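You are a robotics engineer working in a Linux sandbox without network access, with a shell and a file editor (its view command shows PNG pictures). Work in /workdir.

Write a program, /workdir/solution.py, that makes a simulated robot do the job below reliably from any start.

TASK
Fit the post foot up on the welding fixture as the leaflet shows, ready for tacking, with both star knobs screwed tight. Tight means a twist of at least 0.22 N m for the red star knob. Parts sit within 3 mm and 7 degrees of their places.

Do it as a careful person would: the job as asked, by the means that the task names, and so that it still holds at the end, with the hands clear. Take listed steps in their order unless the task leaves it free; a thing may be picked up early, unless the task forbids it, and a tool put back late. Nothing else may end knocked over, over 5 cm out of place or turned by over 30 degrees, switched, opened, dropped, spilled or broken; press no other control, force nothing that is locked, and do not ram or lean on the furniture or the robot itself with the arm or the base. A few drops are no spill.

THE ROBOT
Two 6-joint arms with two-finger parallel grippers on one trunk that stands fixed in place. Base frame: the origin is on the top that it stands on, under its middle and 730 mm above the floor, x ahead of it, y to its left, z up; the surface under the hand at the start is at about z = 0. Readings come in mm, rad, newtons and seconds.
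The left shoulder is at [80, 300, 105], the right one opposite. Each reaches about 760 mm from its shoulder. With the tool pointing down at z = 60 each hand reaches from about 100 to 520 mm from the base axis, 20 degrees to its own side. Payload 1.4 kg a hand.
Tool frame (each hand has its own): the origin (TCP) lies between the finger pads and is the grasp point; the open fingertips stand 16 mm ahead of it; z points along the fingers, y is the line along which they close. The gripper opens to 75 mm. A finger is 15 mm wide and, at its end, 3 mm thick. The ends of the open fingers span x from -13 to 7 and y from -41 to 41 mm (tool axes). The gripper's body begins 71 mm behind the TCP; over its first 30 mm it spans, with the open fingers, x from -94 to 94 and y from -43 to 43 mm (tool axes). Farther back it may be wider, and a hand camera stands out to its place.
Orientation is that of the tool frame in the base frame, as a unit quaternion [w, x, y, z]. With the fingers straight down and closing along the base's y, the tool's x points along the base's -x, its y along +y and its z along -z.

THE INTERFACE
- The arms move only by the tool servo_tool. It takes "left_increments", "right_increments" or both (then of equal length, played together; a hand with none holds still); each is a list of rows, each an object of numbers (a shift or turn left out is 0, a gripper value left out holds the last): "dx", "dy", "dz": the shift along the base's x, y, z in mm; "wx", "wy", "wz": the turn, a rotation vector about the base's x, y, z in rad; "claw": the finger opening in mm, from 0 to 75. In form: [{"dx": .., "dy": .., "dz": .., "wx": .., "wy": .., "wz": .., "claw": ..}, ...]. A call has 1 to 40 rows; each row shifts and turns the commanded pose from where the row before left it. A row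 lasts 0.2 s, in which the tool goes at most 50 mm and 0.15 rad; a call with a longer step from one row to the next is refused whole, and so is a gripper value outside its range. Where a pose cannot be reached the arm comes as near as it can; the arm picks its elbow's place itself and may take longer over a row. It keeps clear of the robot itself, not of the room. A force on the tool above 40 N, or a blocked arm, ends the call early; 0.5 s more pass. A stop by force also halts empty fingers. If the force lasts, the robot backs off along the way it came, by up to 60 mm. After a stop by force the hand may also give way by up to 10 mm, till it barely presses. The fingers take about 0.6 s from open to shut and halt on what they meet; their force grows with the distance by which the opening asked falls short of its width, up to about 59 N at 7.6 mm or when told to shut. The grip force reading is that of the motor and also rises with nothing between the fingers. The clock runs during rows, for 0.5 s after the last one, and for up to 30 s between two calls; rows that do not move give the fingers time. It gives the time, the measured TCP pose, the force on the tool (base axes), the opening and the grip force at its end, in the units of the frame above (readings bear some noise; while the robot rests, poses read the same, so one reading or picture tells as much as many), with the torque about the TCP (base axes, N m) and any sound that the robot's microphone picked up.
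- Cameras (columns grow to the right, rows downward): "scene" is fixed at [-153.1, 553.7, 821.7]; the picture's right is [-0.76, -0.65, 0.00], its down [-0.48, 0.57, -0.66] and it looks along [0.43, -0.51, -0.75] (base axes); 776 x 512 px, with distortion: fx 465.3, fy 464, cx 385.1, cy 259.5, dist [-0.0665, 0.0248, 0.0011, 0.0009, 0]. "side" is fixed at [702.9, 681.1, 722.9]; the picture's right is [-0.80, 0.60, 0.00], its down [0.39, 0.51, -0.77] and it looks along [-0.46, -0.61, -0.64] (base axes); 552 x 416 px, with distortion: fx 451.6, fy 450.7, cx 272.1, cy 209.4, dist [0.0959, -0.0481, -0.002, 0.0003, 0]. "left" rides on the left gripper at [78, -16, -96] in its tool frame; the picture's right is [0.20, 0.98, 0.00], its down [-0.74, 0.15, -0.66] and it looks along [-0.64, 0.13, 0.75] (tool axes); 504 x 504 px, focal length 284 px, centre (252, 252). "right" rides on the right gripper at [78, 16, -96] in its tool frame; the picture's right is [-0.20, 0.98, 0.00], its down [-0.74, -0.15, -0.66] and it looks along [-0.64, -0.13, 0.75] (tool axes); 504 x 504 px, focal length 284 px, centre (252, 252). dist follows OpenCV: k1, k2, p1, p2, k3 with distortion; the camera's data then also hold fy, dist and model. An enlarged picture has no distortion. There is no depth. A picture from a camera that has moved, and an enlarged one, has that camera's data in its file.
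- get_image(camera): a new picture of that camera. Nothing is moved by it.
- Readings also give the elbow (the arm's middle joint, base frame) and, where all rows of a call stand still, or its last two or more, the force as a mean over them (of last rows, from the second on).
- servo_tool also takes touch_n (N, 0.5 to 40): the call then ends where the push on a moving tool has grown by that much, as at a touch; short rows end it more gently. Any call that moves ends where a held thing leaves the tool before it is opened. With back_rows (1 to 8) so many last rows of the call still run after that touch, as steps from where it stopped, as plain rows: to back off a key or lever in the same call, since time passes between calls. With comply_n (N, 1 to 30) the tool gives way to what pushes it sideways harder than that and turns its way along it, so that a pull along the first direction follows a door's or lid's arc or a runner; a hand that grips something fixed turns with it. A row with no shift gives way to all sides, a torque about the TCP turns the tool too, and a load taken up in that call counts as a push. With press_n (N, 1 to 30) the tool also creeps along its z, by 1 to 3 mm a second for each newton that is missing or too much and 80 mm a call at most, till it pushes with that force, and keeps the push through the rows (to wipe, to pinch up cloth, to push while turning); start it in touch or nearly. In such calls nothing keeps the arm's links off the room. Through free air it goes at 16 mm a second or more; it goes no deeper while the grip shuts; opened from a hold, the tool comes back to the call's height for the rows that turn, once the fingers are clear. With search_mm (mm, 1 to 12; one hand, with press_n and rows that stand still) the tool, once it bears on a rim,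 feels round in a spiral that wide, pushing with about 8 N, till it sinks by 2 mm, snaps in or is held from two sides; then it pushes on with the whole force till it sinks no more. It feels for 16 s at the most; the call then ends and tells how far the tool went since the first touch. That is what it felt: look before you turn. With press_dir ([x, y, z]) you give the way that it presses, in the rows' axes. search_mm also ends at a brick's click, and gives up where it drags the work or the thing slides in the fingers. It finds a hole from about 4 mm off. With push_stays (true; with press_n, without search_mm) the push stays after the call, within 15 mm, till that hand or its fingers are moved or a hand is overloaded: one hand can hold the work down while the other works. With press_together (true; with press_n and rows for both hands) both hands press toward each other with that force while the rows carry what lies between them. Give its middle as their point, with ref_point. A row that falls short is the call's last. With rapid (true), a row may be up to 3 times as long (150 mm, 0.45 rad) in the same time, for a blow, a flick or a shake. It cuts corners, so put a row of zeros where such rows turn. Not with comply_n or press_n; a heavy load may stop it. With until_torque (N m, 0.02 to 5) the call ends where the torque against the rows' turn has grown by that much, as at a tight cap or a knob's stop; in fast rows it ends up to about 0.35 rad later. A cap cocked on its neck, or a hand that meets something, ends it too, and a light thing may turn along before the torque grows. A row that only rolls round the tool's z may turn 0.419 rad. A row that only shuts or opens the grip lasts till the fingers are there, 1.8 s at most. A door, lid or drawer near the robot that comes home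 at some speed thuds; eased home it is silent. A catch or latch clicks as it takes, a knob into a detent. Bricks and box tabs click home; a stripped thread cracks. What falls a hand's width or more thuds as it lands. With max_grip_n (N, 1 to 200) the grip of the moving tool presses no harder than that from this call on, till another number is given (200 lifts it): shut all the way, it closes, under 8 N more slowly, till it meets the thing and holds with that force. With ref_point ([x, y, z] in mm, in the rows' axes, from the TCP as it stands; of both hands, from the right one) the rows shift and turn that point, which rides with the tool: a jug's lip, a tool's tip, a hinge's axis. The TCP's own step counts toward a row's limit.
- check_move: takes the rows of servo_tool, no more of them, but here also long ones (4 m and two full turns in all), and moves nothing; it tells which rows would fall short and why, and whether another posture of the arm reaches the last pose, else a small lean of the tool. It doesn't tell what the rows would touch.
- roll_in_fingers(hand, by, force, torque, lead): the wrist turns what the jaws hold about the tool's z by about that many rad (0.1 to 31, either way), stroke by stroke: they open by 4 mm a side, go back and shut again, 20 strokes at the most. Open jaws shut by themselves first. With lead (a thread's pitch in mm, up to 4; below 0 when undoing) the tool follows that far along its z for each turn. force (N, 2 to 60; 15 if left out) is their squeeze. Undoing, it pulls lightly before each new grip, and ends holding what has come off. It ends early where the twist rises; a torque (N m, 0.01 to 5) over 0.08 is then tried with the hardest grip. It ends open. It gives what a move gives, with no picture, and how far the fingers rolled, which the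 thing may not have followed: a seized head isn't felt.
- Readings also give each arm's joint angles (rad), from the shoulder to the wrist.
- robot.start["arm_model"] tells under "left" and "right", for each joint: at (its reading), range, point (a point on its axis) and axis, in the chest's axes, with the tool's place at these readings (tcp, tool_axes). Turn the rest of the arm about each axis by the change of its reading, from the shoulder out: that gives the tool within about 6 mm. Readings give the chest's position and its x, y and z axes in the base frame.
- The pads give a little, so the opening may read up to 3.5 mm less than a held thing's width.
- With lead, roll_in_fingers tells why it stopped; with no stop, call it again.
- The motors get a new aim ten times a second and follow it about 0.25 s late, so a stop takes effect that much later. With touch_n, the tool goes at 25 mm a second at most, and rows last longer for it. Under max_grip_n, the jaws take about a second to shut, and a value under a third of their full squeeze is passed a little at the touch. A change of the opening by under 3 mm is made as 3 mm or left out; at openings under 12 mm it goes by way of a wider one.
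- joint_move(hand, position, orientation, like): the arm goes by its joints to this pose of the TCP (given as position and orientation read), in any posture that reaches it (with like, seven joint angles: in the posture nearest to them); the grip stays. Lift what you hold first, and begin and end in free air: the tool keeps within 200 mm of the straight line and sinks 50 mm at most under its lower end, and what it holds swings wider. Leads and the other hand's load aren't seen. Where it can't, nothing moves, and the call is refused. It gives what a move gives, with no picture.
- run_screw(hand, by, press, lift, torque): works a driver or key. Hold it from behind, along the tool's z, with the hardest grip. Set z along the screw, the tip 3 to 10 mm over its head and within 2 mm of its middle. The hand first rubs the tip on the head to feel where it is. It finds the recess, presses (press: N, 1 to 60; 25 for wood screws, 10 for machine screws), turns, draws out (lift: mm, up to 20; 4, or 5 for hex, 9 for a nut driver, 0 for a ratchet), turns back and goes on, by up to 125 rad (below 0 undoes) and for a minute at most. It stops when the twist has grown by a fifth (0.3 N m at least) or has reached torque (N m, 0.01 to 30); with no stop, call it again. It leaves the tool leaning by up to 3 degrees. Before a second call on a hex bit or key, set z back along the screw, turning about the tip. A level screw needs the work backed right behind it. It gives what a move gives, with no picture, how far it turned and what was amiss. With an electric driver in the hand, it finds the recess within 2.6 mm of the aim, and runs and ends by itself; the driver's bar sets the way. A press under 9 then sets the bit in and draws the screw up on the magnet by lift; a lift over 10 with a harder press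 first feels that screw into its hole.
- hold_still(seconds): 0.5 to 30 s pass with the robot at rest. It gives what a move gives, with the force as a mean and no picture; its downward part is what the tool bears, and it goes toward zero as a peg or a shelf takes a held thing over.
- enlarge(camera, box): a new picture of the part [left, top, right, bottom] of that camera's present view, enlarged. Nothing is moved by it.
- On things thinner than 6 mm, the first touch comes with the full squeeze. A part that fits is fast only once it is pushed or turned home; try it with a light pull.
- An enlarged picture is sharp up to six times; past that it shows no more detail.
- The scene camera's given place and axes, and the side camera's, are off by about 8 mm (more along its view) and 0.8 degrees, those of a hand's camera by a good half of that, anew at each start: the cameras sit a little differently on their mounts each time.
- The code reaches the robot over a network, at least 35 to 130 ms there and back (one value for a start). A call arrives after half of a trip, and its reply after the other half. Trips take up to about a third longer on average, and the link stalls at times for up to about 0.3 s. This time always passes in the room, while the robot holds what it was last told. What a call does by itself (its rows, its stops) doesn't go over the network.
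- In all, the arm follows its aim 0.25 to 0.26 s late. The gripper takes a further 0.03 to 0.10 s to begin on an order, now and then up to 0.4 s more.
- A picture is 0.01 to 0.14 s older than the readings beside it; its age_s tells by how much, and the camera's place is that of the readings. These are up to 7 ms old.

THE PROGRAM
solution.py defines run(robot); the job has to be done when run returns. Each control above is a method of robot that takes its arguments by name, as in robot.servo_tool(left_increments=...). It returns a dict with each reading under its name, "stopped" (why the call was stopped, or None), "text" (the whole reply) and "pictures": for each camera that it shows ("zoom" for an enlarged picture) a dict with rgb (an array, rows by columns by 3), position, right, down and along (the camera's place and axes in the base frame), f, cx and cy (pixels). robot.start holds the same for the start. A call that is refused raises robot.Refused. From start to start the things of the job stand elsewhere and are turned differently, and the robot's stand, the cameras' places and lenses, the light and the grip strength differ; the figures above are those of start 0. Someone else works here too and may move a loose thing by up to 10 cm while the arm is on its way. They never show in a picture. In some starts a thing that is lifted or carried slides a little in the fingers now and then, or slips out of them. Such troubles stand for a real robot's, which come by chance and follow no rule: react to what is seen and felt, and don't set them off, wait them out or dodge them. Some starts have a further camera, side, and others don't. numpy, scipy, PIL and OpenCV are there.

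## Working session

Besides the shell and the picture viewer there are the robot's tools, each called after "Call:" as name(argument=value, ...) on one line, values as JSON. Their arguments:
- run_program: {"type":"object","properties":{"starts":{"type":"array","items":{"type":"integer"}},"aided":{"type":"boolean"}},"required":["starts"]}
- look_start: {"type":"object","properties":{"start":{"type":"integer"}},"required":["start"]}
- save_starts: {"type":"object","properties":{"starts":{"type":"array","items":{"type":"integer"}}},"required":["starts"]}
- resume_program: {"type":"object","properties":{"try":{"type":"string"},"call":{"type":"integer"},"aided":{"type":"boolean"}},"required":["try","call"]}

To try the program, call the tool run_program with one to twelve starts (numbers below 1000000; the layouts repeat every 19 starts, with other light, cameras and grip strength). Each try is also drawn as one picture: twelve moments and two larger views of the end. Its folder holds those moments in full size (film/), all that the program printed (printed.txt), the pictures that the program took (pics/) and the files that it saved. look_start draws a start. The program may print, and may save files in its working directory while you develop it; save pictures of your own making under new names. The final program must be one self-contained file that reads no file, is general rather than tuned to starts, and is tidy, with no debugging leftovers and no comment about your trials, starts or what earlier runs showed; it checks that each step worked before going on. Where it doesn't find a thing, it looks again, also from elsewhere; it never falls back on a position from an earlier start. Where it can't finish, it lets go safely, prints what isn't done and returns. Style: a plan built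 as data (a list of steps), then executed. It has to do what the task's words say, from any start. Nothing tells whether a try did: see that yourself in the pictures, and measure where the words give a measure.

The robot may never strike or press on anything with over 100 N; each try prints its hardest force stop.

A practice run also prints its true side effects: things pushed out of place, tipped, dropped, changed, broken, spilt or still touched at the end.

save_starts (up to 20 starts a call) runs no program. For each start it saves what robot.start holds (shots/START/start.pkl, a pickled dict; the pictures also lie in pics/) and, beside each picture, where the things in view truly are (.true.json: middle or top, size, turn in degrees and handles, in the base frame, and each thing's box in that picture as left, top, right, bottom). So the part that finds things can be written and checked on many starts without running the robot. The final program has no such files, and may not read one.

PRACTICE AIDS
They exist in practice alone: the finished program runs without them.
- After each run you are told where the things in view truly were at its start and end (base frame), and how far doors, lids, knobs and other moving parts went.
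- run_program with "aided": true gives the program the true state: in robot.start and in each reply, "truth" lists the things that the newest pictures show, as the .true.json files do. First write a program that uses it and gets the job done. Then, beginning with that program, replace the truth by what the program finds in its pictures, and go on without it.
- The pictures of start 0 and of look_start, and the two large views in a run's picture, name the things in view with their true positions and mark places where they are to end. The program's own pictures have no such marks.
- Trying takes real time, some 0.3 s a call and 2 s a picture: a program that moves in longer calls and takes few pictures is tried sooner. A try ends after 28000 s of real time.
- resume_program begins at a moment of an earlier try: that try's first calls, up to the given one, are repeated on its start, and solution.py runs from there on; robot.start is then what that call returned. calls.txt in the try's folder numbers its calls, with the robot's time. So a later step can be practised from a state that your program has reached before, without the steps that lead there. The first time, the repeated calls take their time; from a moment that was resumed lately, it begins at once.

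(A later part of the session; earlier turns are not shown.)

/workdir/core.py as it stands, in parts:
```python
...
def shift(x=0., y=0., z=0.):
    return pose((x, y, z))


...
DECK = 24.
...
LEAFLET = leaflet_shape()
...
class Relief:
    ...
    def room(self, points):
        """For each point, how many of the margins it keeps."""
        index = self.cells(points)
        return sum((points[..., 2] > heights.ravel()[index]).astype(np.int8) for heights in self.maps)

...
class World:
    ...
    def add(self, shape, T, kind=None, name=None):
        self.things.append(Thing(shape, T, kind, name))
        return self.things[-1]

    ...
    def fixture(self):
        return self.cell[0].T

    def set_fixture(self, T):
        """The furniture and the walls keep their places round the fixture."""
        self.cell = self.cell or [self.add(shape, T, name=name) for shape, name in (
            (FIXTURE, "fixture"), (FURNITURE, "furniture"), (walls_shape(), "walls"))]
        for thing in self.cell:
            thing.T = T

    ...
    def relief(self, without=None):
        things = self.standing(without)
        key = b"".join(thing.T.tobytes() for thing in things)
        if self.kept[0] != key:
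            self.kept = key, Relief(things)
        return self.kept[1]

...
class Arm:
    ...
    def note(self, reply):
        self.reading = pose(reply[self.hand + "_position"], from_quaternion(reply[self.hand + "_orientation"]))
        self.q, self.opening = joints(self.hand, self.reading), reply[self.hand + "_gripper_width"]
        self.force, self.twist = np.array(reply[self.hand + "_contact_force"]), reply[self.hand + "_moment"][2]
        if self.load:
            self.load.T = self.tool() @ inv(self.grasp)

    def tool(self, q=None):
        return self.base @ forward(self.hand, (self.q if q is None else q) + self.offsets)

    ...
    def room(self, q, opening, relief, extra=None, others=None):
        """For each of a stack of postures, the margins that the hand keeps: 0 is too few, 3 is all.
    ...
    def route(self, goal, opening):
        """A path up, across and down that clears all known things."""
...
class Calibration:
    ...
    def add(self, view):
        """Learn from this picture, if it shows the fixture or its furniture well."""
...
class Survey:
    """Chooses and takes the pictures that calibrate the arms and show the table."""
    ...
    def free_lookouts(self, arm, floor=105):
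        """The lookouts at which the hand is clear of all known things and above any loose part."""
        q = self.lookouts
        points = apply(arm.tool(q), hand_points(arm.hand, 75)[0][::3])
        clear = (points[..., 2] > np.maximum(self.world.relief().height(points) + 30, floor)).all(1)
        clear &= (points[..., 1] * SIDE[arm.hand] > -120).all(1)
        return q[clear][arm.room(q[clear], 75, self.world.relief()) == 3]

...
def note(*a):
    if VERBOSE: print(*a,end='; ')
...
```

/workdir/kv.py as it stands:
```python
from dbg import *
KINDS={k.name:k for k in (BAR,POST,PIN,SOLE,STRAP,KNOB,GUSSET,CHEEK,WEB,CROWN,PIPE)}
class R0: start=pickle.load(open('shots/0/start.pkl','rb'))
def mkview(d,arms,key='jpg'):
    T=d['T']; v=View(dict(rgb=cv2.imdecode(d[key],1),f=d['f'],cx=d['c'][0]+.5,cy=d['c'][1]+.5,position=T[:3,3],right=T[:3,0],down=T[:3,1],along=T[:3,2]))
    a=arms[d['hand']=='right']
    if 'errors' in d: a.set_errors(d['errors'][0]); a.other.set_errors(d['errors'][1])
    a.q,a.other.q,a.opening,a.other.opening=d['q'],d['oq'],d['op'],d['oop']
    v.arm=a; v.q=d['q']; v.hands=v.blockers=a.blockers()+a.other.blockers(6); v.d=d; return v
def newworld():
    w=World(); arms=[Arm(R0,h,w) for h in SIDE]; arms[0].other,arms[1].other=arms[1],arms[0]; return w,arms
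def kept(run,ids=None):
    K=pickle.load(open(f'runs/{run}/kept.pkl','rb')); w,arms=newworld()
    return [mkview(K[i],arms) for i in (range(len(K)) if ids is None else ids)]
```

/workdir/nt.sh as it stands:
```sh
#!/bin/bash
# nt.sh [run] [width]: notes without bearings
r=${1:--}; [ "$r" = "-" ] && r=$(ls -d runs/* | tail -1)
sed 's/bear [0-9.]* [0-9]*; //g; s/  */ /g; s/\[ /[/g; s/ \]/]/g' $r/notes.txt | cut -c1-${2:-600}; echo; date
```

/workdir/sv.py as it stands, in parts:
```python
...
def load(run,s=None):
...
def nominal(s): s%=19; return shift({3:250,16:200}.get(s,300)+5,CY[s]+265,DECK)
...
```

Call:
run_program(starts=[1,2,4,6,12,14], aided=true)

```text
start 1: the program ran to its end; ended at 432 s after 107 calls; force stops 0; side effects: none; picture: runs/033_start1/film.png
truly, at the start (base frame, mm): slotted sole plate middle [420.0, -320.0, 18.0], turned -90.0 degrees; crown plate middle [420.0, -460.0, 17.0], turned -90.0 degrees; socket pipe middle [449.0, -160.0, 43.0], turned -118.0 degrees; rest bar middle [147.0, 328.0, 14.0], turned 152.0 degrees; locating pin middle [181.0, -4.0, 24.0], turned -81.0 degrees; heel post middle [531.0, 271.0, 21.0], turned 177.0 degrees; clamp strap middle [427.0, 91.0, 8.0], turned 62.0 degrees; gusset plate middle [272.0, -479.0, 31.0], turned -90.0 degrees; cheek plate middle [272.0, -330.0, 40.0], turned -90.0 degrees; web plate middle [272.0, -408.0, 36.0], turned -90.0 degrees; rest bar middle [140.0, 105.0, 14.0], turned 32.0 degrees; locating pin middle [333.0, 117.0, 24.0], turned 31.0 degrees; heel post middle [478.0, 97.0, 21.0], turned 153.0 degrees; clamp strap middle [446.0, -45.0, 6.0], turned 114.0 degrees; gusset plate middle [328.0, -479.0, 31.0], turned -90.0 degrees; cheek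 plate middle [328.0, -330.0, 40.0], turned -90.0 degrees
truly, at the end (base frame, mm): slotted sole plate middle [420.0, -320.0, 18.0], turned -90.0 degrees; crown plate middle [420.0, -460.0, 17.0], turned -90.0 degrees; socket pipe middle [449.0, -160.0, 43.0], turned -118.0 degrees; rest bar middle [147.0, 328.0, 14.0], turned 152.0 degrees; locating pin middle [181.0, -4.0, 24.0], turned -81.0 degrees; heel post middle [531.0, 271.0, 21.0], turned 177.0 degrees; clamp strap middle [427.0, 91.0, 8.0], turned 62.0 degrees; gusset plate middle [272.0, -479.0, 31.0], turned -90.0 degrees; cheek plate middle [272.0, -330.0, 40.0], turned -90.0 degrees; web plate middle [272.0, -408.0, 36.0], turned -90.0 degrees; rest bar middle [140.0, 105.0, 14.0], turned 32.0 degrees; locating pin middle [333.0, 117.0, 24.0], turned 31.0 degrees; heel post middle [478.0, 97.0, 21.0], turned 153.0 degrees; clamp strap middle [446.0, -45.0, 6.0], turned 114.0 degrees; gusset plate middle [328.0, -479.0, 31.0], turned -90.0 degrees; cheek plate middle [328.0, -330.0, 40.0], turned -90.0 degrees

start 2: the program ran to its end; ended at 480 s after 113 calls; force stops 0; side effects: none; picture: runs/033_start2/film.png
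truly, at the start (base frame, mm): slotted sole plate middle [420.0, -420.0, 18.0], turned -90.0 degrees; crown plate middle [424.0, -555.0, 17.0], turned -89.0 degrees; socket pipe middle [507.0, -164.0, 43.0], turned -97.0 degrees; rest bar middle [487.0, 96.0, 14.0], turned 41.0 degrees; locating pin middle [190.0, 242.0, 24.0], turned 152.0 degrees; heel post middle [427.0, 279.0, 21.0], turned 147.0 degrees; clamp strap middle [185.0, -3.0, 6.0], turned -30.0 degrees; gusset plate middle [272.0, -579.0, 31.0], turned -90.0 degrees; cheek plate middle [272.0, -430.0, 40.0], turned -90.0 degrees; web plate middle [272.0, -508.0, 36.0], turned -90.0 degrees; rest bar middle [140.0, -111.0, 14.0], turned 154.0 degrees; locating pin middle [398.0, 336.0, 24.0], turned -141.0 degrees; heel post middle [104.0, 40.0, 21.0], turned 171.0 degrees; clamp strap middle [136.0, 124.0, 6.0], turned -4.0 degrees; gusset plate middle [328.0, -579.0, 31.0], turned -90.0 degrees; cheek plate middle [328.0, -430.0, 40.0], turned -90.0 degrees
truly, at the end (base frame, mm): slotted sole plate middle [420.0, -420.0, 18.0], turned -90.0 degrees; crown plate middle [424.0, -555.0, 17.0], turned -89.0 degrees; socket pipe middle [507.0, -164.0, 43.0], turned -97.0 degrees; rest bar middle [487.0, 96.0, 14.0], turned 41.0 degrees; locating pin middle [190.0, 242.0, 24.0], turned 152.0 degrees; heel post middle [427.0, 279.0, 21.0], turned 147.0 degrees; clamp strap middle [185.0, -3.0, 6.0], turned -30.0 degrees; gusset plate middle [272.0, -579.0, 31.0], turned -90.0 degrees; cheek plate middle [272.0, -430.0, 40.0], turned -90.0 degrees; web plate middle [272.0, -508.0, 36.0], turned -90.0 degrees; rest bar middle [140.0, -111.0, 14.0], turned 154.0 degrees; locating pin middle [398.0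, 336.0, 24.0], turned -141.0 degrees; heel post middle [104.0, 40.0, 21.0], turned 171.0 degrees; clamp strap middle [136.0, 124.0, 6.0], turned -4.0 degrees; gusset plate middle [328.0, -579.0, 31.0], turned -90.0 degrees; cheek plate middle [328.0, -430.0, 40.0], turned -90.0 degrees

start 4: the program ran to its end; ended at 277 s after 70 calls; force stops 0; side effects: none; picture: runs/033_start4/film.png
truly, at the start (base frame, mm): slotted sole plate middle [420.0, -170.0, 18.0], turned -90.0 degrees; crown plate middle [413.0, -310.0, 17.0], turned -88.0 degrees; socket pipe middle [466.0, 102.0, 43.0], turned -110.0 degrees; rest bar middle [551.0, 391.0, 14.0], turned 4.0 degrees; locating pin middle [499.0, 460.0, 24.0], turned -163.0 degrees; heel post middle [165.0, 341.0, 21.0], turned -16.0 degrees; clamp strap middle [167.0, 271.0, 6.0], turned -92.0 degrees; gusset plate middle [272.0, -329.0, 31.0], turned -90.0 degrees; cheek plate middle [272.0, -180.0, 40.0], turned -90.0 degrees; web plate middle [272.0, -258.0, 36.0], turned -90.0 degrees; rest bar middle [571.0, 318.0, 14.0], turned -88.0 degrees; locating pin middle [311.0, 600.0, 24.0], turned -142.0 degrees; heel post middle [226.0, 415.0, 21.0], turned -55.0 degrees; clamp strap middle [330.0, 298.0, 8.0], turned 19.0 degrees; gusset plate middle [328.0, -329.0, 31.0], turned -90.0 degrees; cheek plate middle [328.0, -180.0, 40.0], turned -90.0 degrees
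truly, at the end (base frame, mm): slotted sole plate middle [420.0, -170.0, 18.0], turned -90.0 degrees; crown plate middle [413.0, -310.0, 17.0], turned -88.0 degrees; socket pipe middle [466.0, 102.0, 43.0], turned -110.0 degrees; rest bar middle [551.0, 391.0, 14.0], turned 4.0 degrees; locating pin middle [499.0, 460.0, 24.0], turned -163.0 degrees; heel post middle [165.0, 341.0, 21.0], turned -16.0 degrees; clamp strap middle [167.0, 271.0, 6.0], turned -92.0 degrees; gusset plate middle [272.0, -329.0, 31.0], turned -90.0 degrees; cheek plate middle [272.0, -180.0, 40.0], turned -90.0 degrees; web plate middle [272.0, -258.0, 36.0], turned -90.0 degrees; rest bar middle [571.0, 318.0, 14.0], turned -88.0 degrees; locating pin middle [311.0, 600.0, 24.0], turned -142.0 degrees; heel post middle [226.0, 415.0, 21.0], turned -55.0 degrees; clamp strap middle [330.0, 298.0, 8.0], turned 19.0 degrees; gusset plate middle [328.0, -329.0, 31.0], turned -90.0 degrees; cheek plate middle [328.0, -180.0, 40.0], turned -90.0 degrees
TROUBLE no clear path

start 6: the program ran to its end; ended at 472 s after 111 calls; force stops 0; side effects: none; picture: runs/033_start6/film.png
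truly, at the start (base frame, mm): slotted sole plate middle [420.0, -420.0, 18.0], turned -90.0 degrees; crown plate middle [427.0, -559.0, 17.0], turned -91.0 degrees; socket pipe middle [486.0, -174.0, 43.0], turned -51.0 degrees; rest bar middle [477.0, 14.0, 14.0], turned -151.0 degrees; locating pin middle [233.0, 220.0, 24.0], turned -168.0 degrees; heel post middle [445.0, 240.0, 21.0], turned -71.0 degrees; clamp strap middle [546.0, 154.0, 6.0], turned -130.0 degrees; gusset plate middle [272.0, -579.0, 31.0], turned -90.0 degrees; cheek plate middle [272.0, -430.0, 40.0], turned -90.0 degrees; web plate middle [272.0, -508.0, 36.0], turned -90.0 degrees; rest bar middle [393.0, 39.0, 14.0], turned 105.0 degrees; locating pin middle [115.0, -43.0, 24.0], turned 0.0 degrees; heel post middle [423.0, -43.0, 21.0], turned 163.0 degrees; clamp strap middle [135.0, 68.0, 6.0], turned -31.0 degrees; gusset plate middle [328.0, -579.0, 31.0], turned -90.0 degrees; cheek plate middle [328.0, -430.0, 40.0], turned -90.0 degrees
truly, at the end (base frame, mm): slotted sole plate middle [420.0, -420.0, 18.0], turned -90.0 degrees; crown plate middle [427.0, -559.0, 17.0], turned -91.0 degrees; socket pipe middle [486.0, -174.0, 43.0], turned -51.0 degrees; rest bar middle [477.0, 14.0, 14.0], turned -151.0 degrees; locating pin middle [233.0, 220.0, 24.0], turned -168.0 degrees; heel post middle [445.0, 240.0, 21.0], turned -71.0 degrees; clamp strap middle [546.0, 154.0, 6.0], turned -130.0 degrees; cheek plate middle [272.0, -430.0, 40.0], turned -90.0 degrees; web plate middle [272.0, -508.0, 36.0], turned -90.0 degrees; rest bar middle [393.0, 39.0, 14.0], turned 105.0 degrees; locating pin middle [115.0, -43.0, 24.0], turned 0.0 degrees; heel post middle [423.0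, -43.0, 21.0], turned 163.0 degrees; clamp strap middle [135.0, 68.0, 6.0], turned -31.0 degrees; cheek plate middle [328.0, -430.0, 40.0], turned -90.0 degrees; web plate middle [328.0, -508.0, 36.0], turned -90.0 degrees; red star knob middle [461.0, -113.0, 12.0], turned 103.0 degrees

start 12: the program ran to its end; ended at 218 s after 58 calls; force stops 0; side effects: none; picture: runs/033_start12/film.png
truly, at the start (base frame, mm): slotted sole plate middle [420.0, -220.0, 18.0], turned -90.0 degrees; crown plate middle [421.0, -353.0, 17.0], turned -97.0 degrees; socket pipe middle [433.0, -7.0, 43.0], turned -58.0 degrees; rest bar middle [501.0, 471.0, 14.0], turned -149.0 degrees; locating pin middle [518.0, 252.0, 24.0], turned 30.0 degrees; heel post middle [211.0, 33.0, 21.0], turned -49.0 degrees; clamp strap middle [479.0, 187.0, 6.0], turned 180.0 degrees; gusset plate middle [272.0, -379.0, 31.0], turned -90.0 degrees; cheek plate middle [272.0, -230.0, 40.0], turned -90.0 degrees; web plate middle [272.0, -308.0, 36.0], turned -90.0 degrees; rest bar middle [298.0, 522.0, 16.0], turned -166.0 degrees; locating pin middle [473.0, 51.0, 24.0], turned -43.0 degrees; heel post middle [424.0, 131.0, 21.0], turned 154.0 degrees; clamp strap middle [387.0, 252.0, 15.0], turned 43.0 degrees; gusset plate middle [328.0, -379.0, 31.0], turned -90.0 degrees; cheek plate middle [328.0, -230.0, 40.0], turned -90.0 degrees
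truly, at the end (base frame, mm): slotted sole plate middle [420.0, -220.0, 18.0], turned -90.0 degrees; crown plate middle [421.0, -353.0, 17.0], turned -97.0 degrees; socket pipe middle [433.0, -7.0, 43.0], turned -58.0 degrees; rest bar middle [501.0, 471.0, 14.0], turned -149.0 degrees; locating pin middle [518.0, 252.0, 24.0], turned 30.0 degrees; heel post middle [211.0, 33.0, 21.0], turned -49.0 degrees; clamp strap middle [479.0, 187.0, 6.0], turned 180.0 degrees; gusset plate middle [272.0, -379.0, 31.0], turned -90.0 degrees; cheek plate middle [272.0, -230.0, 40.0], turned -90.0 degrees; web plate middle [272.0, -308.0, 36.0], turned -90.0 degrees; rest bar middle [298.0, 522.0, 16.0], turned -166.0 degrees; locating pin middle [473.0, 51.0, 24.0], turned -43.0 degrees; heel post middle [424.0, 131.0, 21.0], turned 154.0 degrees; clamp strap middle [387.0, 252.0, 15.0], turned 43.0 degrees; gusset plate middle [328.0, -379.0, 31.0], turned -90.0 degrees; cheek plate middle [328.0, -230.0, 40.0], turned -90.0 degrees
TROUBLE no clear path

start 14: the program ran to its end; ended at 276 s after 68 calls; force stops 0; side effects: none; picture: runs/033_start14/film.png
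truly, at the start (base frame, mm): slotted sole plate middle [420.0, -70.0, 18.0], turned -90.0 degrees; crown plate middle [420.0, -210.0, 17.0], turned -90.0 degrees; socket pipe middle [421.0, 153.0, 43.0], turned -93.0 degrees; rest bar middle [388.0, 688.0, 14.0], turned -138.0 degrees; locating pin middle [433.0, 612.0, 24.0], turned -65.0 degrees; heel post middle [257.0, 373.0, 21.0], turned 175.0 degrees; clamp strap middle [470.0, 360.0, 6.0], turned 94.0 degrees; gusset plate middle [272.0, -229.0, 31.0], turned -90.0 degrees; cheek plate middle [272.0, -80.0, 40.0], turned -90.0 degrees; web plate middle [272.0, -158.0, 36.0], turned -90.0 degrees; rest bar middle [178.0, 386.0, 14.0], turned 155.0 degrees; locating pin middle [367.0, 438.0, 24.0], turned 159.0 degrees; heel post middle [530.0, 490.0, 21.0], turned -142.0 degrees; clamp strap middle [172.0, 671.0, 6.0], turned 154.0 degrees; gusset plate middle [328.0, -229.0, 31.0], turned -90.0 degrees; cheek plate middle [328.0, -80.0, 40.0], turned -90.0 degrees
truly, at the end (base frame, mm): slotted sole plate middle [420.0, -70.0, 18.0], turned -90.0 degrees; crown plate middle [420.0, -210.0, 17.0], turned -90.0 degrees; socket pipe middle [421.0, 153.0, 43.0], turned -93.0 degrees; rest bar middle [388.0, 688.0, 14.0], turned -138.0 degrees; locating pin middle [433.0, 612.0, 24.0], turned -65.0 degrees; heel post middle [257.0, 373.0, 21.0], turned 175.0 degrees; clamp strap middle [470.0, 360.0, 6.0], turned 94.0 degrees; gusset plate middle [272.0, -229.0, 31.0], turned -90.0 degrees; cheek plate middle [272.0, -80.0, 40.0], turned -90.0 degrees; web plate middle [272.0, -158.0, 36.0], turned -90.0 degrees; rest bar middle [178.0, 386.0, 14.0], turned 155.0 degrees; locating pin middle [367.0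, 438.0, 24.0], turned 159.0 degrees; heel post middle [530.0, 490.0, 21.0], turned -142.0 degrees; clamp strap middle [172.0, 671.0, 6.0], turned 154.0 degrees; gusset plate middle [328.0, -229.0, 31.0], turned -90.0 degrees; cheek plate middle [328.0, -80.0, 40.0], turned -90.0 degrees
TROUBLE no clear path
```

```bash
cd /workdir && for s in 1 2 4 6 12 14; do echo "== $s"; ./nt.sh runs/033_start$s 2500; done; cat sv.py dbg.py sh.py
```

```text
== 1
patch 95 [547. 182. 9.] knob 0.72; found star knob [543. 182. 11.] 1.0; patch 84 [169. -61. 9.] knob 0.7; found star knob [168. -61. 11.] 1.0; patch 180 [444. -43. 9.] strap 0.83; found clamp strap [445. -43. 6.] 1.0; patch 177 [425. 93. 9.] strap 0.89; found clamp strap [425. 93. 7.] 0.99; patch 36 [533. 273. 9.] post 0.69; found heel post [528. 272. 21.] 1.0; patch 25 [479. 99. 9.] post 0.72; found heel post [477. 100. 21.] 1.0; patch 19 [180. -3. 9.] pin 0.58; found locating pin [180. -3. 23.] 1.0; patch 16 [332. 119. 9.] pin 0.69; found locating pin [331. 118. 24.] 1.0; patch 352 [144. 332. 9.] bar 0.41; patch 234 [140. 105. 9.] bar 0.72; found rest bar [138. 105. 14.] 1.0; patch 163 [303. 301. 29.] bar -0.11; patch 117 [452. -158. 9.] pipe 0.78; found socket pipe [449. -158. 42.] 1.0; patch 92 [61. -394. 16.] bar -0.25; patch 75 [618. 129. 9.] bar 0.16; patch 48 [662. -322. 9.] bar 0.05; patch 46 [96. -355. 15.] bar -0.06; patch 24 [403. -410. 13.] bar -0.0; patch 17 [278. -426. 27.] bar -0.09; patch 15 [306. 232. 29.] bar -0.1; patch 15 [435. -400. 19.] bar -0.05; patch 134 [-28. -411. 9.] bar 0.21; patch 10 [334. -321. 27.] bar -0.23; closer rests rest bar [144. 332. 9.] 0.78 0.76; found rest bar [143. 329. 13.] 1.0; #0; #1; 
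survey 36 57; 
@0 call 105 t 422; 

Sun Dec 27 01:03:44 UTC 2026
== 2
patch 105 [487. -6. 9.] knob 0.68; found star knob [484. -6. 11.] 1.0; patch 81 [398. -170. 9.] knob 0.77; found star knob [395. -170. 11.] 1.0; patch 162 [135. 122. 9.] strap 0.87; found clamp strap [134. 122. 6.] 1.0; patch 157 [181. -6. 9.] strap 0.84; found clamp strap [181. -5. 6.] 1.0; patch 32 [431. 274. 9.] post 0.72; found heel post [428. 273. 21.] 1.0; patch 23 [100. 37. 9.] post 0.73; found heel post [102. 39. 21.] 1.0; patch 30 [403. 334. 9.] pin 0.6; found locating pin [400. 330. 24.] 1.0; patch 19 [190. 243. 9.] pin 0.67; found locating pin [191. 239. 24.] 1.0; patch 303 [488. 90. 9.] bar 0.74; found rest bar [486. 89. 13.] 1.0; patch 197 [141. -111. 9.] bar 0.52; closer rests rest bar [141. -111. 9.] 0.83 0.85; found rest bar [135. -113. 13.] 1.0; #0; #1; patch 126 [503. -176. 9.] pipe 0.76; found socket pipe [500. -172. 43.] 1.0; 
survey 37 37; 
@0 call 111 t 464; 

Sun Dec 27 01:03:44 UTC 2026
== 4

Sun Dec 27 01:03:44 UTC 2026
== 6
patch 104 [467. -110. 9.] knob 0.8; found star knob [464. -109. 11.] 1.0; patch 97 [448. 138. 9.] knob 0.83; found star knob [446. 138. 11.] 1.0; patch 176 [546. 160. 9.] strap 0.91; found clamp strap [546. 160. 6.] 1.0; patch 159 [136. 69. 9.] strap 0.89; found clamp strap [136. 70. 6.] 1.0; patch 34 [446. 247. 9.] post 0.73; found heel post [445. 245. 21.] 1.0; patch 31 [428. -40. 9.] post 0.76; found heel post [425. -40. 20.] 1.0; patch 26 [233. 226. 9.] pin 0.72; found locating pin [232. 222. 24.] 1.0; patch 24 [116. -40. 9.] pin 0.76; found locating pin [117. -41. 23.] 1.0; patch 673 [447. 29. 10.] bar 0.73; found rest bar [479. 19. 13.] 1.0; patch 152 [493. -174. 9.] pipe 0.66; closer rests socket pipe [493. -174. 9.] 0.83 0.75; found socket pipe [489.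 -169. 43.] 1.0; #0; #1; patch 111 [592. -425. 9.] bar 0.04; patch 38 [91. 381. 17.] bar -0.02; patch 35 [313. 234. 29.] bar 0.03; patch 25 [397. -404. 9.] bar -0.27; patch 23 [271. -547. 27.] bar -0.01; patch 23 [407. -506. 11.] bar -0.2; patch 15 [307. 138. 29.] bar -0.16; patch 12 [100. -257. 12.] bar -0.01; patch 12 [102. -224. 9.] bar -0.23; patch 10 [461. -452. 9.] bar -0.25; patch 9 [46. -244. 17.] bar -0.03; patch 9 [283. -457. 27.] bar 0.08; patch 284 [404. 41. 11.] bar 0.63; closer rests rest bar [404. 41. 11.] 0.74 0.7; found rest bar [392. 44. 13.] 1.0; #2; #3; 
survey 37 56; 
@0 call 109 t 464; 

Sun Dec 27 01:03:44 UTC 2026
== 12
SHORT []; 

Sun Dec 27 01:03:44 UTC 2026
== 14

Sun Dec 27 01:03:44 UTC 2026
from dbg import *
def load(run,s=None):
    D=pickle.load(open(run+'/survey.pkl','rb')); s=int(run.split('start')[-1])%19
    class R: start=pickle.load(open(f'shots/{s}/start.pkl','rb'))
    world=World(); arms=[Arm(R,h,world) for h in SIDE]; arms[0].other,arms[1].other=arms[1],arms[0]
    for a,e in zip(arms,D['errors']): a.set_errors(e)
    V=[]
    for d in D['views']:
        v=View(d['pic']); a=arms[d['hand']=='right']; a.q=d['q']; a.other.q=d['oq']; a.opening=d['opening']; v.arm=a; v.q=d['q']; v.opening=d['opening']; v.T=a.tool()@a.mount; v.hands=v.blockers=a.blockers()+a.other.blockers(6); V.append(v)
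    D['truth']={(t['name'],tuple(np.round(t['middle']))):t for t in D['truth'] if 'middle' in t}
    return D,V,world,arms
def mosaic(V,F,z,x0,x1,y0,y1,res):
    x,y=np.meshgrid(np.arange(x1,x0,-res),np.arange(y1,y0,-res),indexing='ij'); P=apply(F,np.dstack([x,y,0*x+z-DECK]).reshape(-1,3))
    best=np.zeros(len(P)); out=np.zeros((len(P),3),np.uint8)
    for v in V:
        uv=v.pixels(P); d=P-v.eye; w=v.covers(P)*(uv[:,1]<215)*(-d[:,2]/np.linalg.norm(d,axis=1))**4
        m=w>best; best[m]=w[m]; out[m]=sample(v.rgb,uv[m])
    return out.reshape(x.shape+(3,))
CY={0:-330,1:-330,8:-330,2:-430,5:-430,6:-430,9:-430,11:-430,3:-80,10:-80,14:-80,16:-80,17:-80,4:-180,18:-180,7:-230,12:-230,13:-230,15:-230}
def nominal(s): s%=19; return shift({3:250,16:200}.get(s,300)+5,CY[s]+265,DECK)
def truths(run,F):
    s=int(run.split('start')[-1]); out={}
    for t in pickle.load(open(run+'/survey.pkl','rb'))['truth']:
        out[(t['name'],tuple(np.round(t['centre'])))]=dict(t,c=apply(F@inv(nominal(s)),t['centre']))
    return list(out.values())
def runs(n): return sorted(glob.glob(f'runs/{n:03d}_*'),key=lambda r:int(r.split('start')[1]))
from core import *
from sh import *
np.set_printoptions(linewidth=200,suppress=True)
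def draw(view,items,scale=1.,gamma=.7,crop=None):
    im=(255*(view.rgb/255.)**gamma).astype(np.uint8)
    if scale!=1: im=cv2.resize(im,None,fx=scale,fy=scale,interpolation=cv2.INTER_CUBIC)
    allp=[]
    for it in items:
        g,T=it[:2]; g=[(g,np.eye(4))] if isinstance(g,Shape) else g
        o=Outline(view,g,T,5000)
        if not len(o.points): continue
        uv,n,l=o.project(T); off,w=view.peaks(uv,n,2); hit=(w*np.exp(-.5*(off/1.2)**2)).max(1); allp.append(uv)
        for p,h in zip((uv+.5)*scale-.5,hit): cv2.circle(im,tuple(int(x) for x in np.round(p*16)),9,(it[2] if len(it)>2 else (0,255,0)) if h>.4 else (255,0,255),-1,cv2.LINE_AA,4)
    if crop and allp:
        p=np.concatenate(allp); c=(p.min(0)+p.max(0))/2*scale
        im=cv2.getRectSubPix(im,(crop,crop),tuple(float(int(x))+.5 for x in c))
    return im
def fmt(d): return str(np.r_[d[:3],np.degrees(d[3:])].round(2))
def fitdims(make,dims,free,obs,rounds=(4,3,2,2),sd=1.5):
    """obs: list of (view,T,cov). Fits named dims and each pose."""
    dims=dict(dims); Ts=[o[1] for o in obs]; d0=dict(dims)
    for reach in rounds:
        sh=make(**dims); var=[make(**{**dims,k:dims[k]+1e-3}) for k in free]
        n=len(free); N=n+6*len(obs); rows=[]
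        for i,(v,T0,cov,*rest) in enumerate(obs):
            T=Ts[i]; eye=apply(inv(T),v.eye); E=sh.edges(eye)
            keep=v.sees(apply(T,E[:,:3]+.35*E[:,6:9]),[(sh,T,0.)]+v.blockers)
            o=Outline.__new__(Outline); o.view=v;o.points=E[keep,:3];o.steps=E[keep,3:6];o.stride=1
            uv,nr,l=o.project(T); J=np.zeros((len(uv),N)); J[:,n+6*i:n+6*i+6]=o.jacobian(T,nr)
            for k,s2 in enumerate(var):
                E2=s2.edges(eye)
                if len(E2)==len(E): J[:,k]=dot(v.pixels(apply(T,E2[keep,:3]))-uv,nr)/1e-3
            rows.append((J,l,*v.peaks(uv,nr,reach)))
        J,l,off,w=(np.concatenate(x) for x in zip(*rows))
        P=np.zeros((N,N));pull=np.zeros(N);P[:n,:n]=np.eye(n)/sd**2; pull[:n]=[d0[k]-dims[k] for k in free]
        for i,(v,T0,cov,*rest) in enumerate(obs):
            s=slice(n+6*i,n+6*i+6);P[s,s]=np.linalg.inv(cov);pull[s]=gap(Ts[i],rest[0] if rest else T0)
        d=np.zeros(N)
        for width in np.geomspace(reach/2,max(.7,reach/4),6):
            miss=off-(J@d)[:,None]; lk=w*np.exp(-.5*(miss/width)**2)
            wt=lk.sum(1)/(lk.sum(1)+.25)*l/30/.25; mean=(lk*miss).sum(1)/(lk.sum(1)+1e-9)
            H=J.T@(J*wt[:,None])+P; d+=np.linalg.solve(H,J.T@(wt*mean)+P@(pull-d))
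        for k,name in enumerate(free): dims[name]+=d[k]
        Ts=[nudge(T,d[n+6*i:n+6*i+6]) for i,T in enumerate(Ts)]
    s=np.sqrt(np.diag(np.linalg.inv(H)))
    print(' '.join(f'{k}={dims[k]:.2f}({s[i]:.2f})' for i,k in enumerate(free)))
    return dims,Ts
import pickle,cv2,numpy as np,glob,sys
def last(): return sorted(glob.glob('runs/*'))[-1]
def pics(run):
    L=pickle.load(open(run+'/log.pkl','rb'))
    return [(i,k,list(r['pictures'].values())[0]) for i,(n,k,r) in enumerate(L) if n in('get_image','enlarge')],L
def sheet(ims,cols,name='v/a.png',gamma=1.,scale=1.,labels=None):
    H=max(i.shape[0] for i in ims);W=max(i.shape[1] for i in ims); rows=-(-len(ims)//cols)
    M=np.zeros((rows*H,cols*W,3),np.uint8)
    for k,i in enumerate(ims):
        i=(255*(i/255.)**gamma).astype(np.uint8) if gamma!=1 else i.copy()
        if labels: cv2.putText(i,str(labels[k]),(4,16),0,.5,(255,255,0),1,cv2.LINE_AA)
        M[k//cols*H:k//cols*H+i.shape[0],k%cols*W:k%cols*W+i.shape[1]]=i
    if scale!=1: M=cv2.resize(M,None,fx=scale,fy=scale,interpolation=cv2.INTER_AREA if scale<1 else cv2.INTER_CUBIC)
    cv2.imwrite(name,M[:,:,::-1])
```

```bash
cd /workdir && python3 - <<'E'
from kv import *
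for s in (4,12,14):
    L=pickle.load(open(f'runs/033_start{s}/log.pkl','rb'))
    print(s,len(L))
    for n,k,r in L[-6:]:
        print(n,[ (a,len(b)) if isinstance(b,list) else (a,b) for a,b in k.items()],r['left_position'],r['right_position'], np.round(r['left_joint angles'],2),np.round(r['right_joint angles'],2))
    print(len(pickle.load(open(f'runs/033_start{s}/views.pkl','rb'))))
E
```

```text
4 71
servo_tool [('left_increments', 23)] [47.4, 465.7, 183.9] [247.7, -326.4, 189.5] [-1.83 -0.48  0.    1.95  1.43  1.57  0.78] [-0.13 -0.4   0.    1.88  1.34  1.58  0.  ]Traceback (most recent call last):
  File "<stdin>", line 6, in <module>
KeyError: 'left_position'
```

View /workdir/runs/033_start14/film.png

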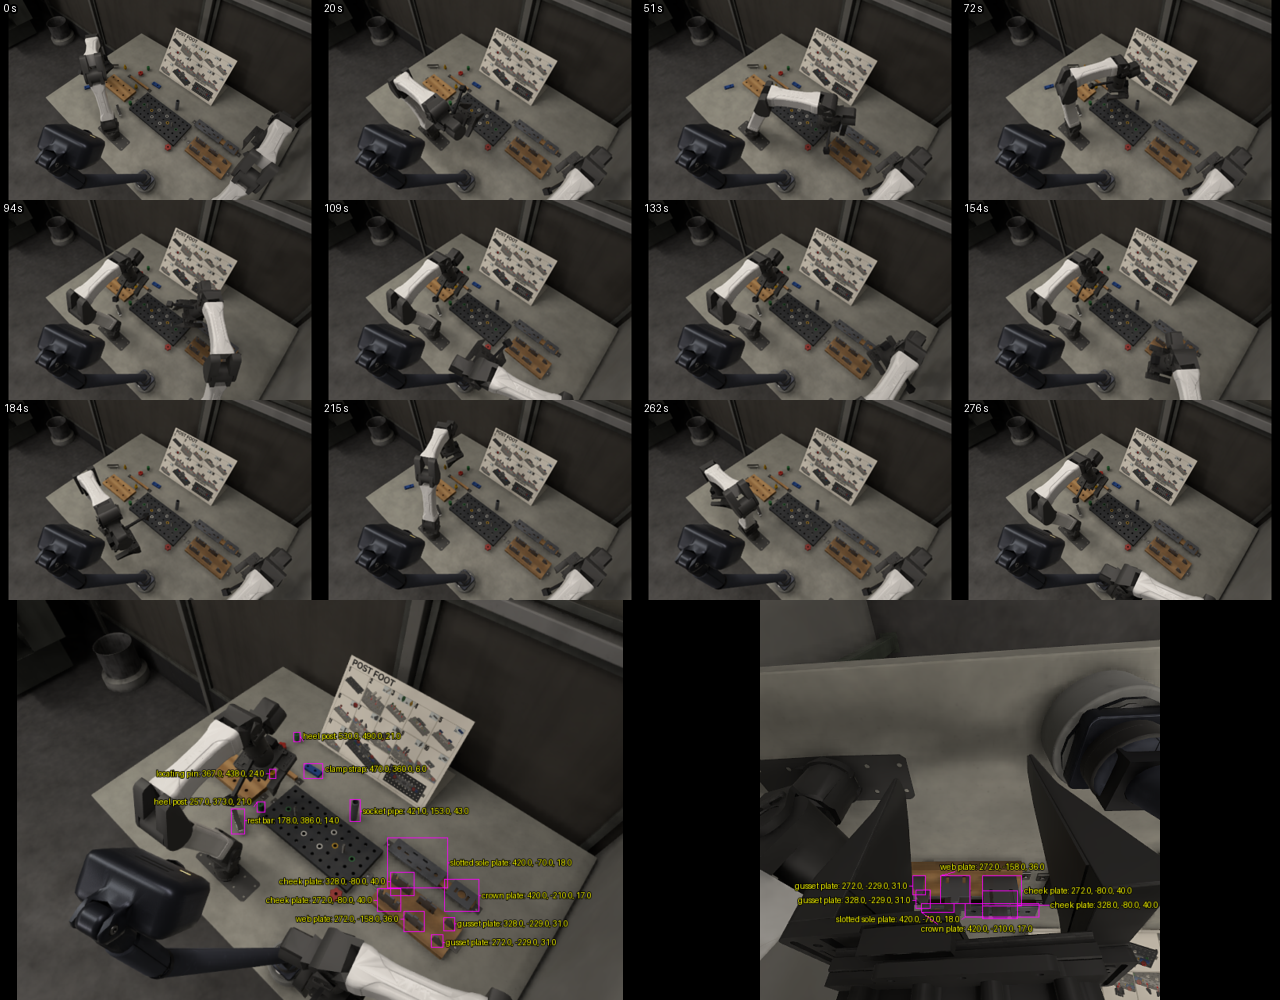

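```bash
cd /workdir && cat > r1.py <<'E'
from kv import *
from sv import nominal
for s in (4,12,14):
    L=pickle.load(open(f'runs/033_start{s}/log.pkl','rb'))
    r=[r for n,k,r in L if 'left_position' in r][-1]
    w,arms=newworld(); w.set_fixture(nominal(s)); w.add(LEAFLET,w.fixture@shift(240,0,-DECK),name='leaflet')
    for a in arms: a.note(r); a.command=a.reading; print(s,a.hand,a.q.round(2),a.tool()[:3,3].round(),a.room(a.q[None],75,w.relief()))
    print(len(pickle.load(open(f'runs/033_start{s}/views.pkl','rb'))))
    S=Survey(arms,w)
    for a in arms:
        Q=S.free_lookouts(a); bad=[]
        for q in Q[::7]:
            try: a.route(q,75)
            except Trouble: bad.append(q)
        print(a.hand,len(Q[::7]),len(bad),np.round(bad[:6],2))
E
python3 r1.py
```

```text
4 left [ 0.14 -0.43  1.91  1.34  0.01 -0.02] [242. 324. 187.] [3]
4 right [ 1.83 -0.48  1.94  1.44  0.01 -1.57] [  53. -101.  193.] [3]
14
left 147 0 []
right 90 1 [[1.31 0.28 1.43 1.44 0.   1.57]]
12 left [-2.16 -0.92  1.71  1.44 -0.27 -0.1 ] [ 37. 194. 301.] [3]
12 right [-0.13 -0.43  1.89  1.34  0.02 -0.  ] [ 244. -326.  189.] [3]
14
left 147 0 []
right 109 0 []
14 left [ 0.14 -0.41  1.9   1.33  0.01 -0.01] [246. 325. 186.] [3]
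14 right [ 1.83 -0.3   2.02  1.42  0.    1.57] [ -32. -124.  140.] [3]
14
left 147 0 []
right 64 9 [[ 0.    0.28  1.43  1.44 -0.79  1.57]
 [ 0.79  0.28  1.43  1.44  0.    1.57]
 [ 1.31  0.28  1.43  1.44 -0.35 -1.4 ]
 [ 0.    0.07  1.52  1.31 -0.79  1.57]
 [ 0.79  0.07  1.52  1.31  0.    1.57]
 [ 1.31  0.07  1.52  1.31 -0.35 -1.4 ]]
```

```bash
cd /workdir && cat f1.py ed.py stub.py; free -m; nproc; cat /sys/fs/cgroup/memory.max 2>/dev/null; cat /sys/fs/cgroup/memory.peak 2>/dev/null; cat runs/033_start1/printed.txt | tail -5; /usr/bin/time -v python3 f1.py 0 2>&1 | grep -E "Maximum res|Elapsed"
```

```text
from sv import *
import core,time
core.VERBOSE=int(sys.argv[2]) if len(sys.argv)>2 else 0
for s in eval(sys.argv[1]):
    run=f'runs/014_start{s}'; D,V,w,arms=load(run); V=V[:-6]; w.set_fixture(D['F']); t=time.time()
    f=find_leaflet(V,w); w.add(LEAFLET,f.T,name='leaflet'); print(s,'leaflet',round(f.share,2),fmt(gap(SAME,inv(w.fixture)@f.T)),end=' ')
    m=find_racked(V,w); print([round(t.merit,2) for t in w.things if t.kind],round(time.time()-t,1))
    m=find_loose(V,w,m+LOOSE,lambda *a:[]); out=[]
    T=truths(run,D['F'])
    for th in w.things:
        if th.kind in LOOSE:
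            c=[t for t in T if th.name in t['name']]; t0=min(c,key=lambda t:norm(t['c']-th.middle)) if c else None
            top=apply(th.T,th.shape.corners)[:,2].max(); tilt=np.degrees(np.arccos(np.clip(th.T[2,2],-1,1)))
            e=norm((t0['c']-th.middle)[:2]) if t0 else -1
            bad=t0 and (e>2.5 or abs(top-t0['foot_top_z'][1])>2.5 or abs(tilt-t0['tilt'])>6)
            out.append(f"{th.name.split()[-1]} "+(f" [e{e:.1f} top{top:.0f} tilt{tilt:.0f}"+(f" vs {t0['foot_top_z'][1]:.0f} {t0['tilt']}]" if t0 else "]") if bad else ''))
    print('   ',', '.join(out),'MISSING' if m else '',[k.name for k in m],round(time.time()-t,1))
    if 0: pickle.dump([(t.name,t.T) for t in w.things if t.kind or t.name=='leaflet'],open(run+'/found.pkl','wb'))
def sub(f,a,b):
    s=open(f).read(); assert s.count(a)>=1,(f,a); open(f,'w').write(s.replace(a,b,1))

VERBOSE=0
def note(*a):
    if VERBOSE: print(*a,end='; ')
def keep(*a,**k): pass
def fmt(d): return '['+' '.join(f'{x:.1f}' for x in np.r_[d[:3],np.degrees(d[3:])])+']'
               total        used        free      shared  buff/cache   available
Mem:            3984         335        3456          13         417        3648
Swap:              0           0           0
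2
```

```bash
cd /workdir && cat > /tmp/m.py <<'E'
import resource,sys,runpy
sys.path.insert(0,'/workdir')
sys.argv=['f1.py','[0]']; runpy.run_path('f1.py',run_name='__main__'); print(resource.getrusage(resource.RUSAGE_SELF).ru_maxrss/1024)
E
python3 /tmp/m.py; python3 -c "
import resource,core; print(resource.getrusage(resource.RUSAGE_SELF).ru_maxrss/1024)"
```

```text
0 leaflet 0.82 [214.19 -29.5  -20.31  -0.46   1.     2.74] [0.75, 0.69, 0.67, 0.67, 0.71, 0.61, 0.67, 0.6] 2.2
    knob , knob , strap , strap , post , post , pin , pin  MISSING ['socket pipe', 'rest bar', 'rest bar'] 41.2
585.48828125
85.76171875
```

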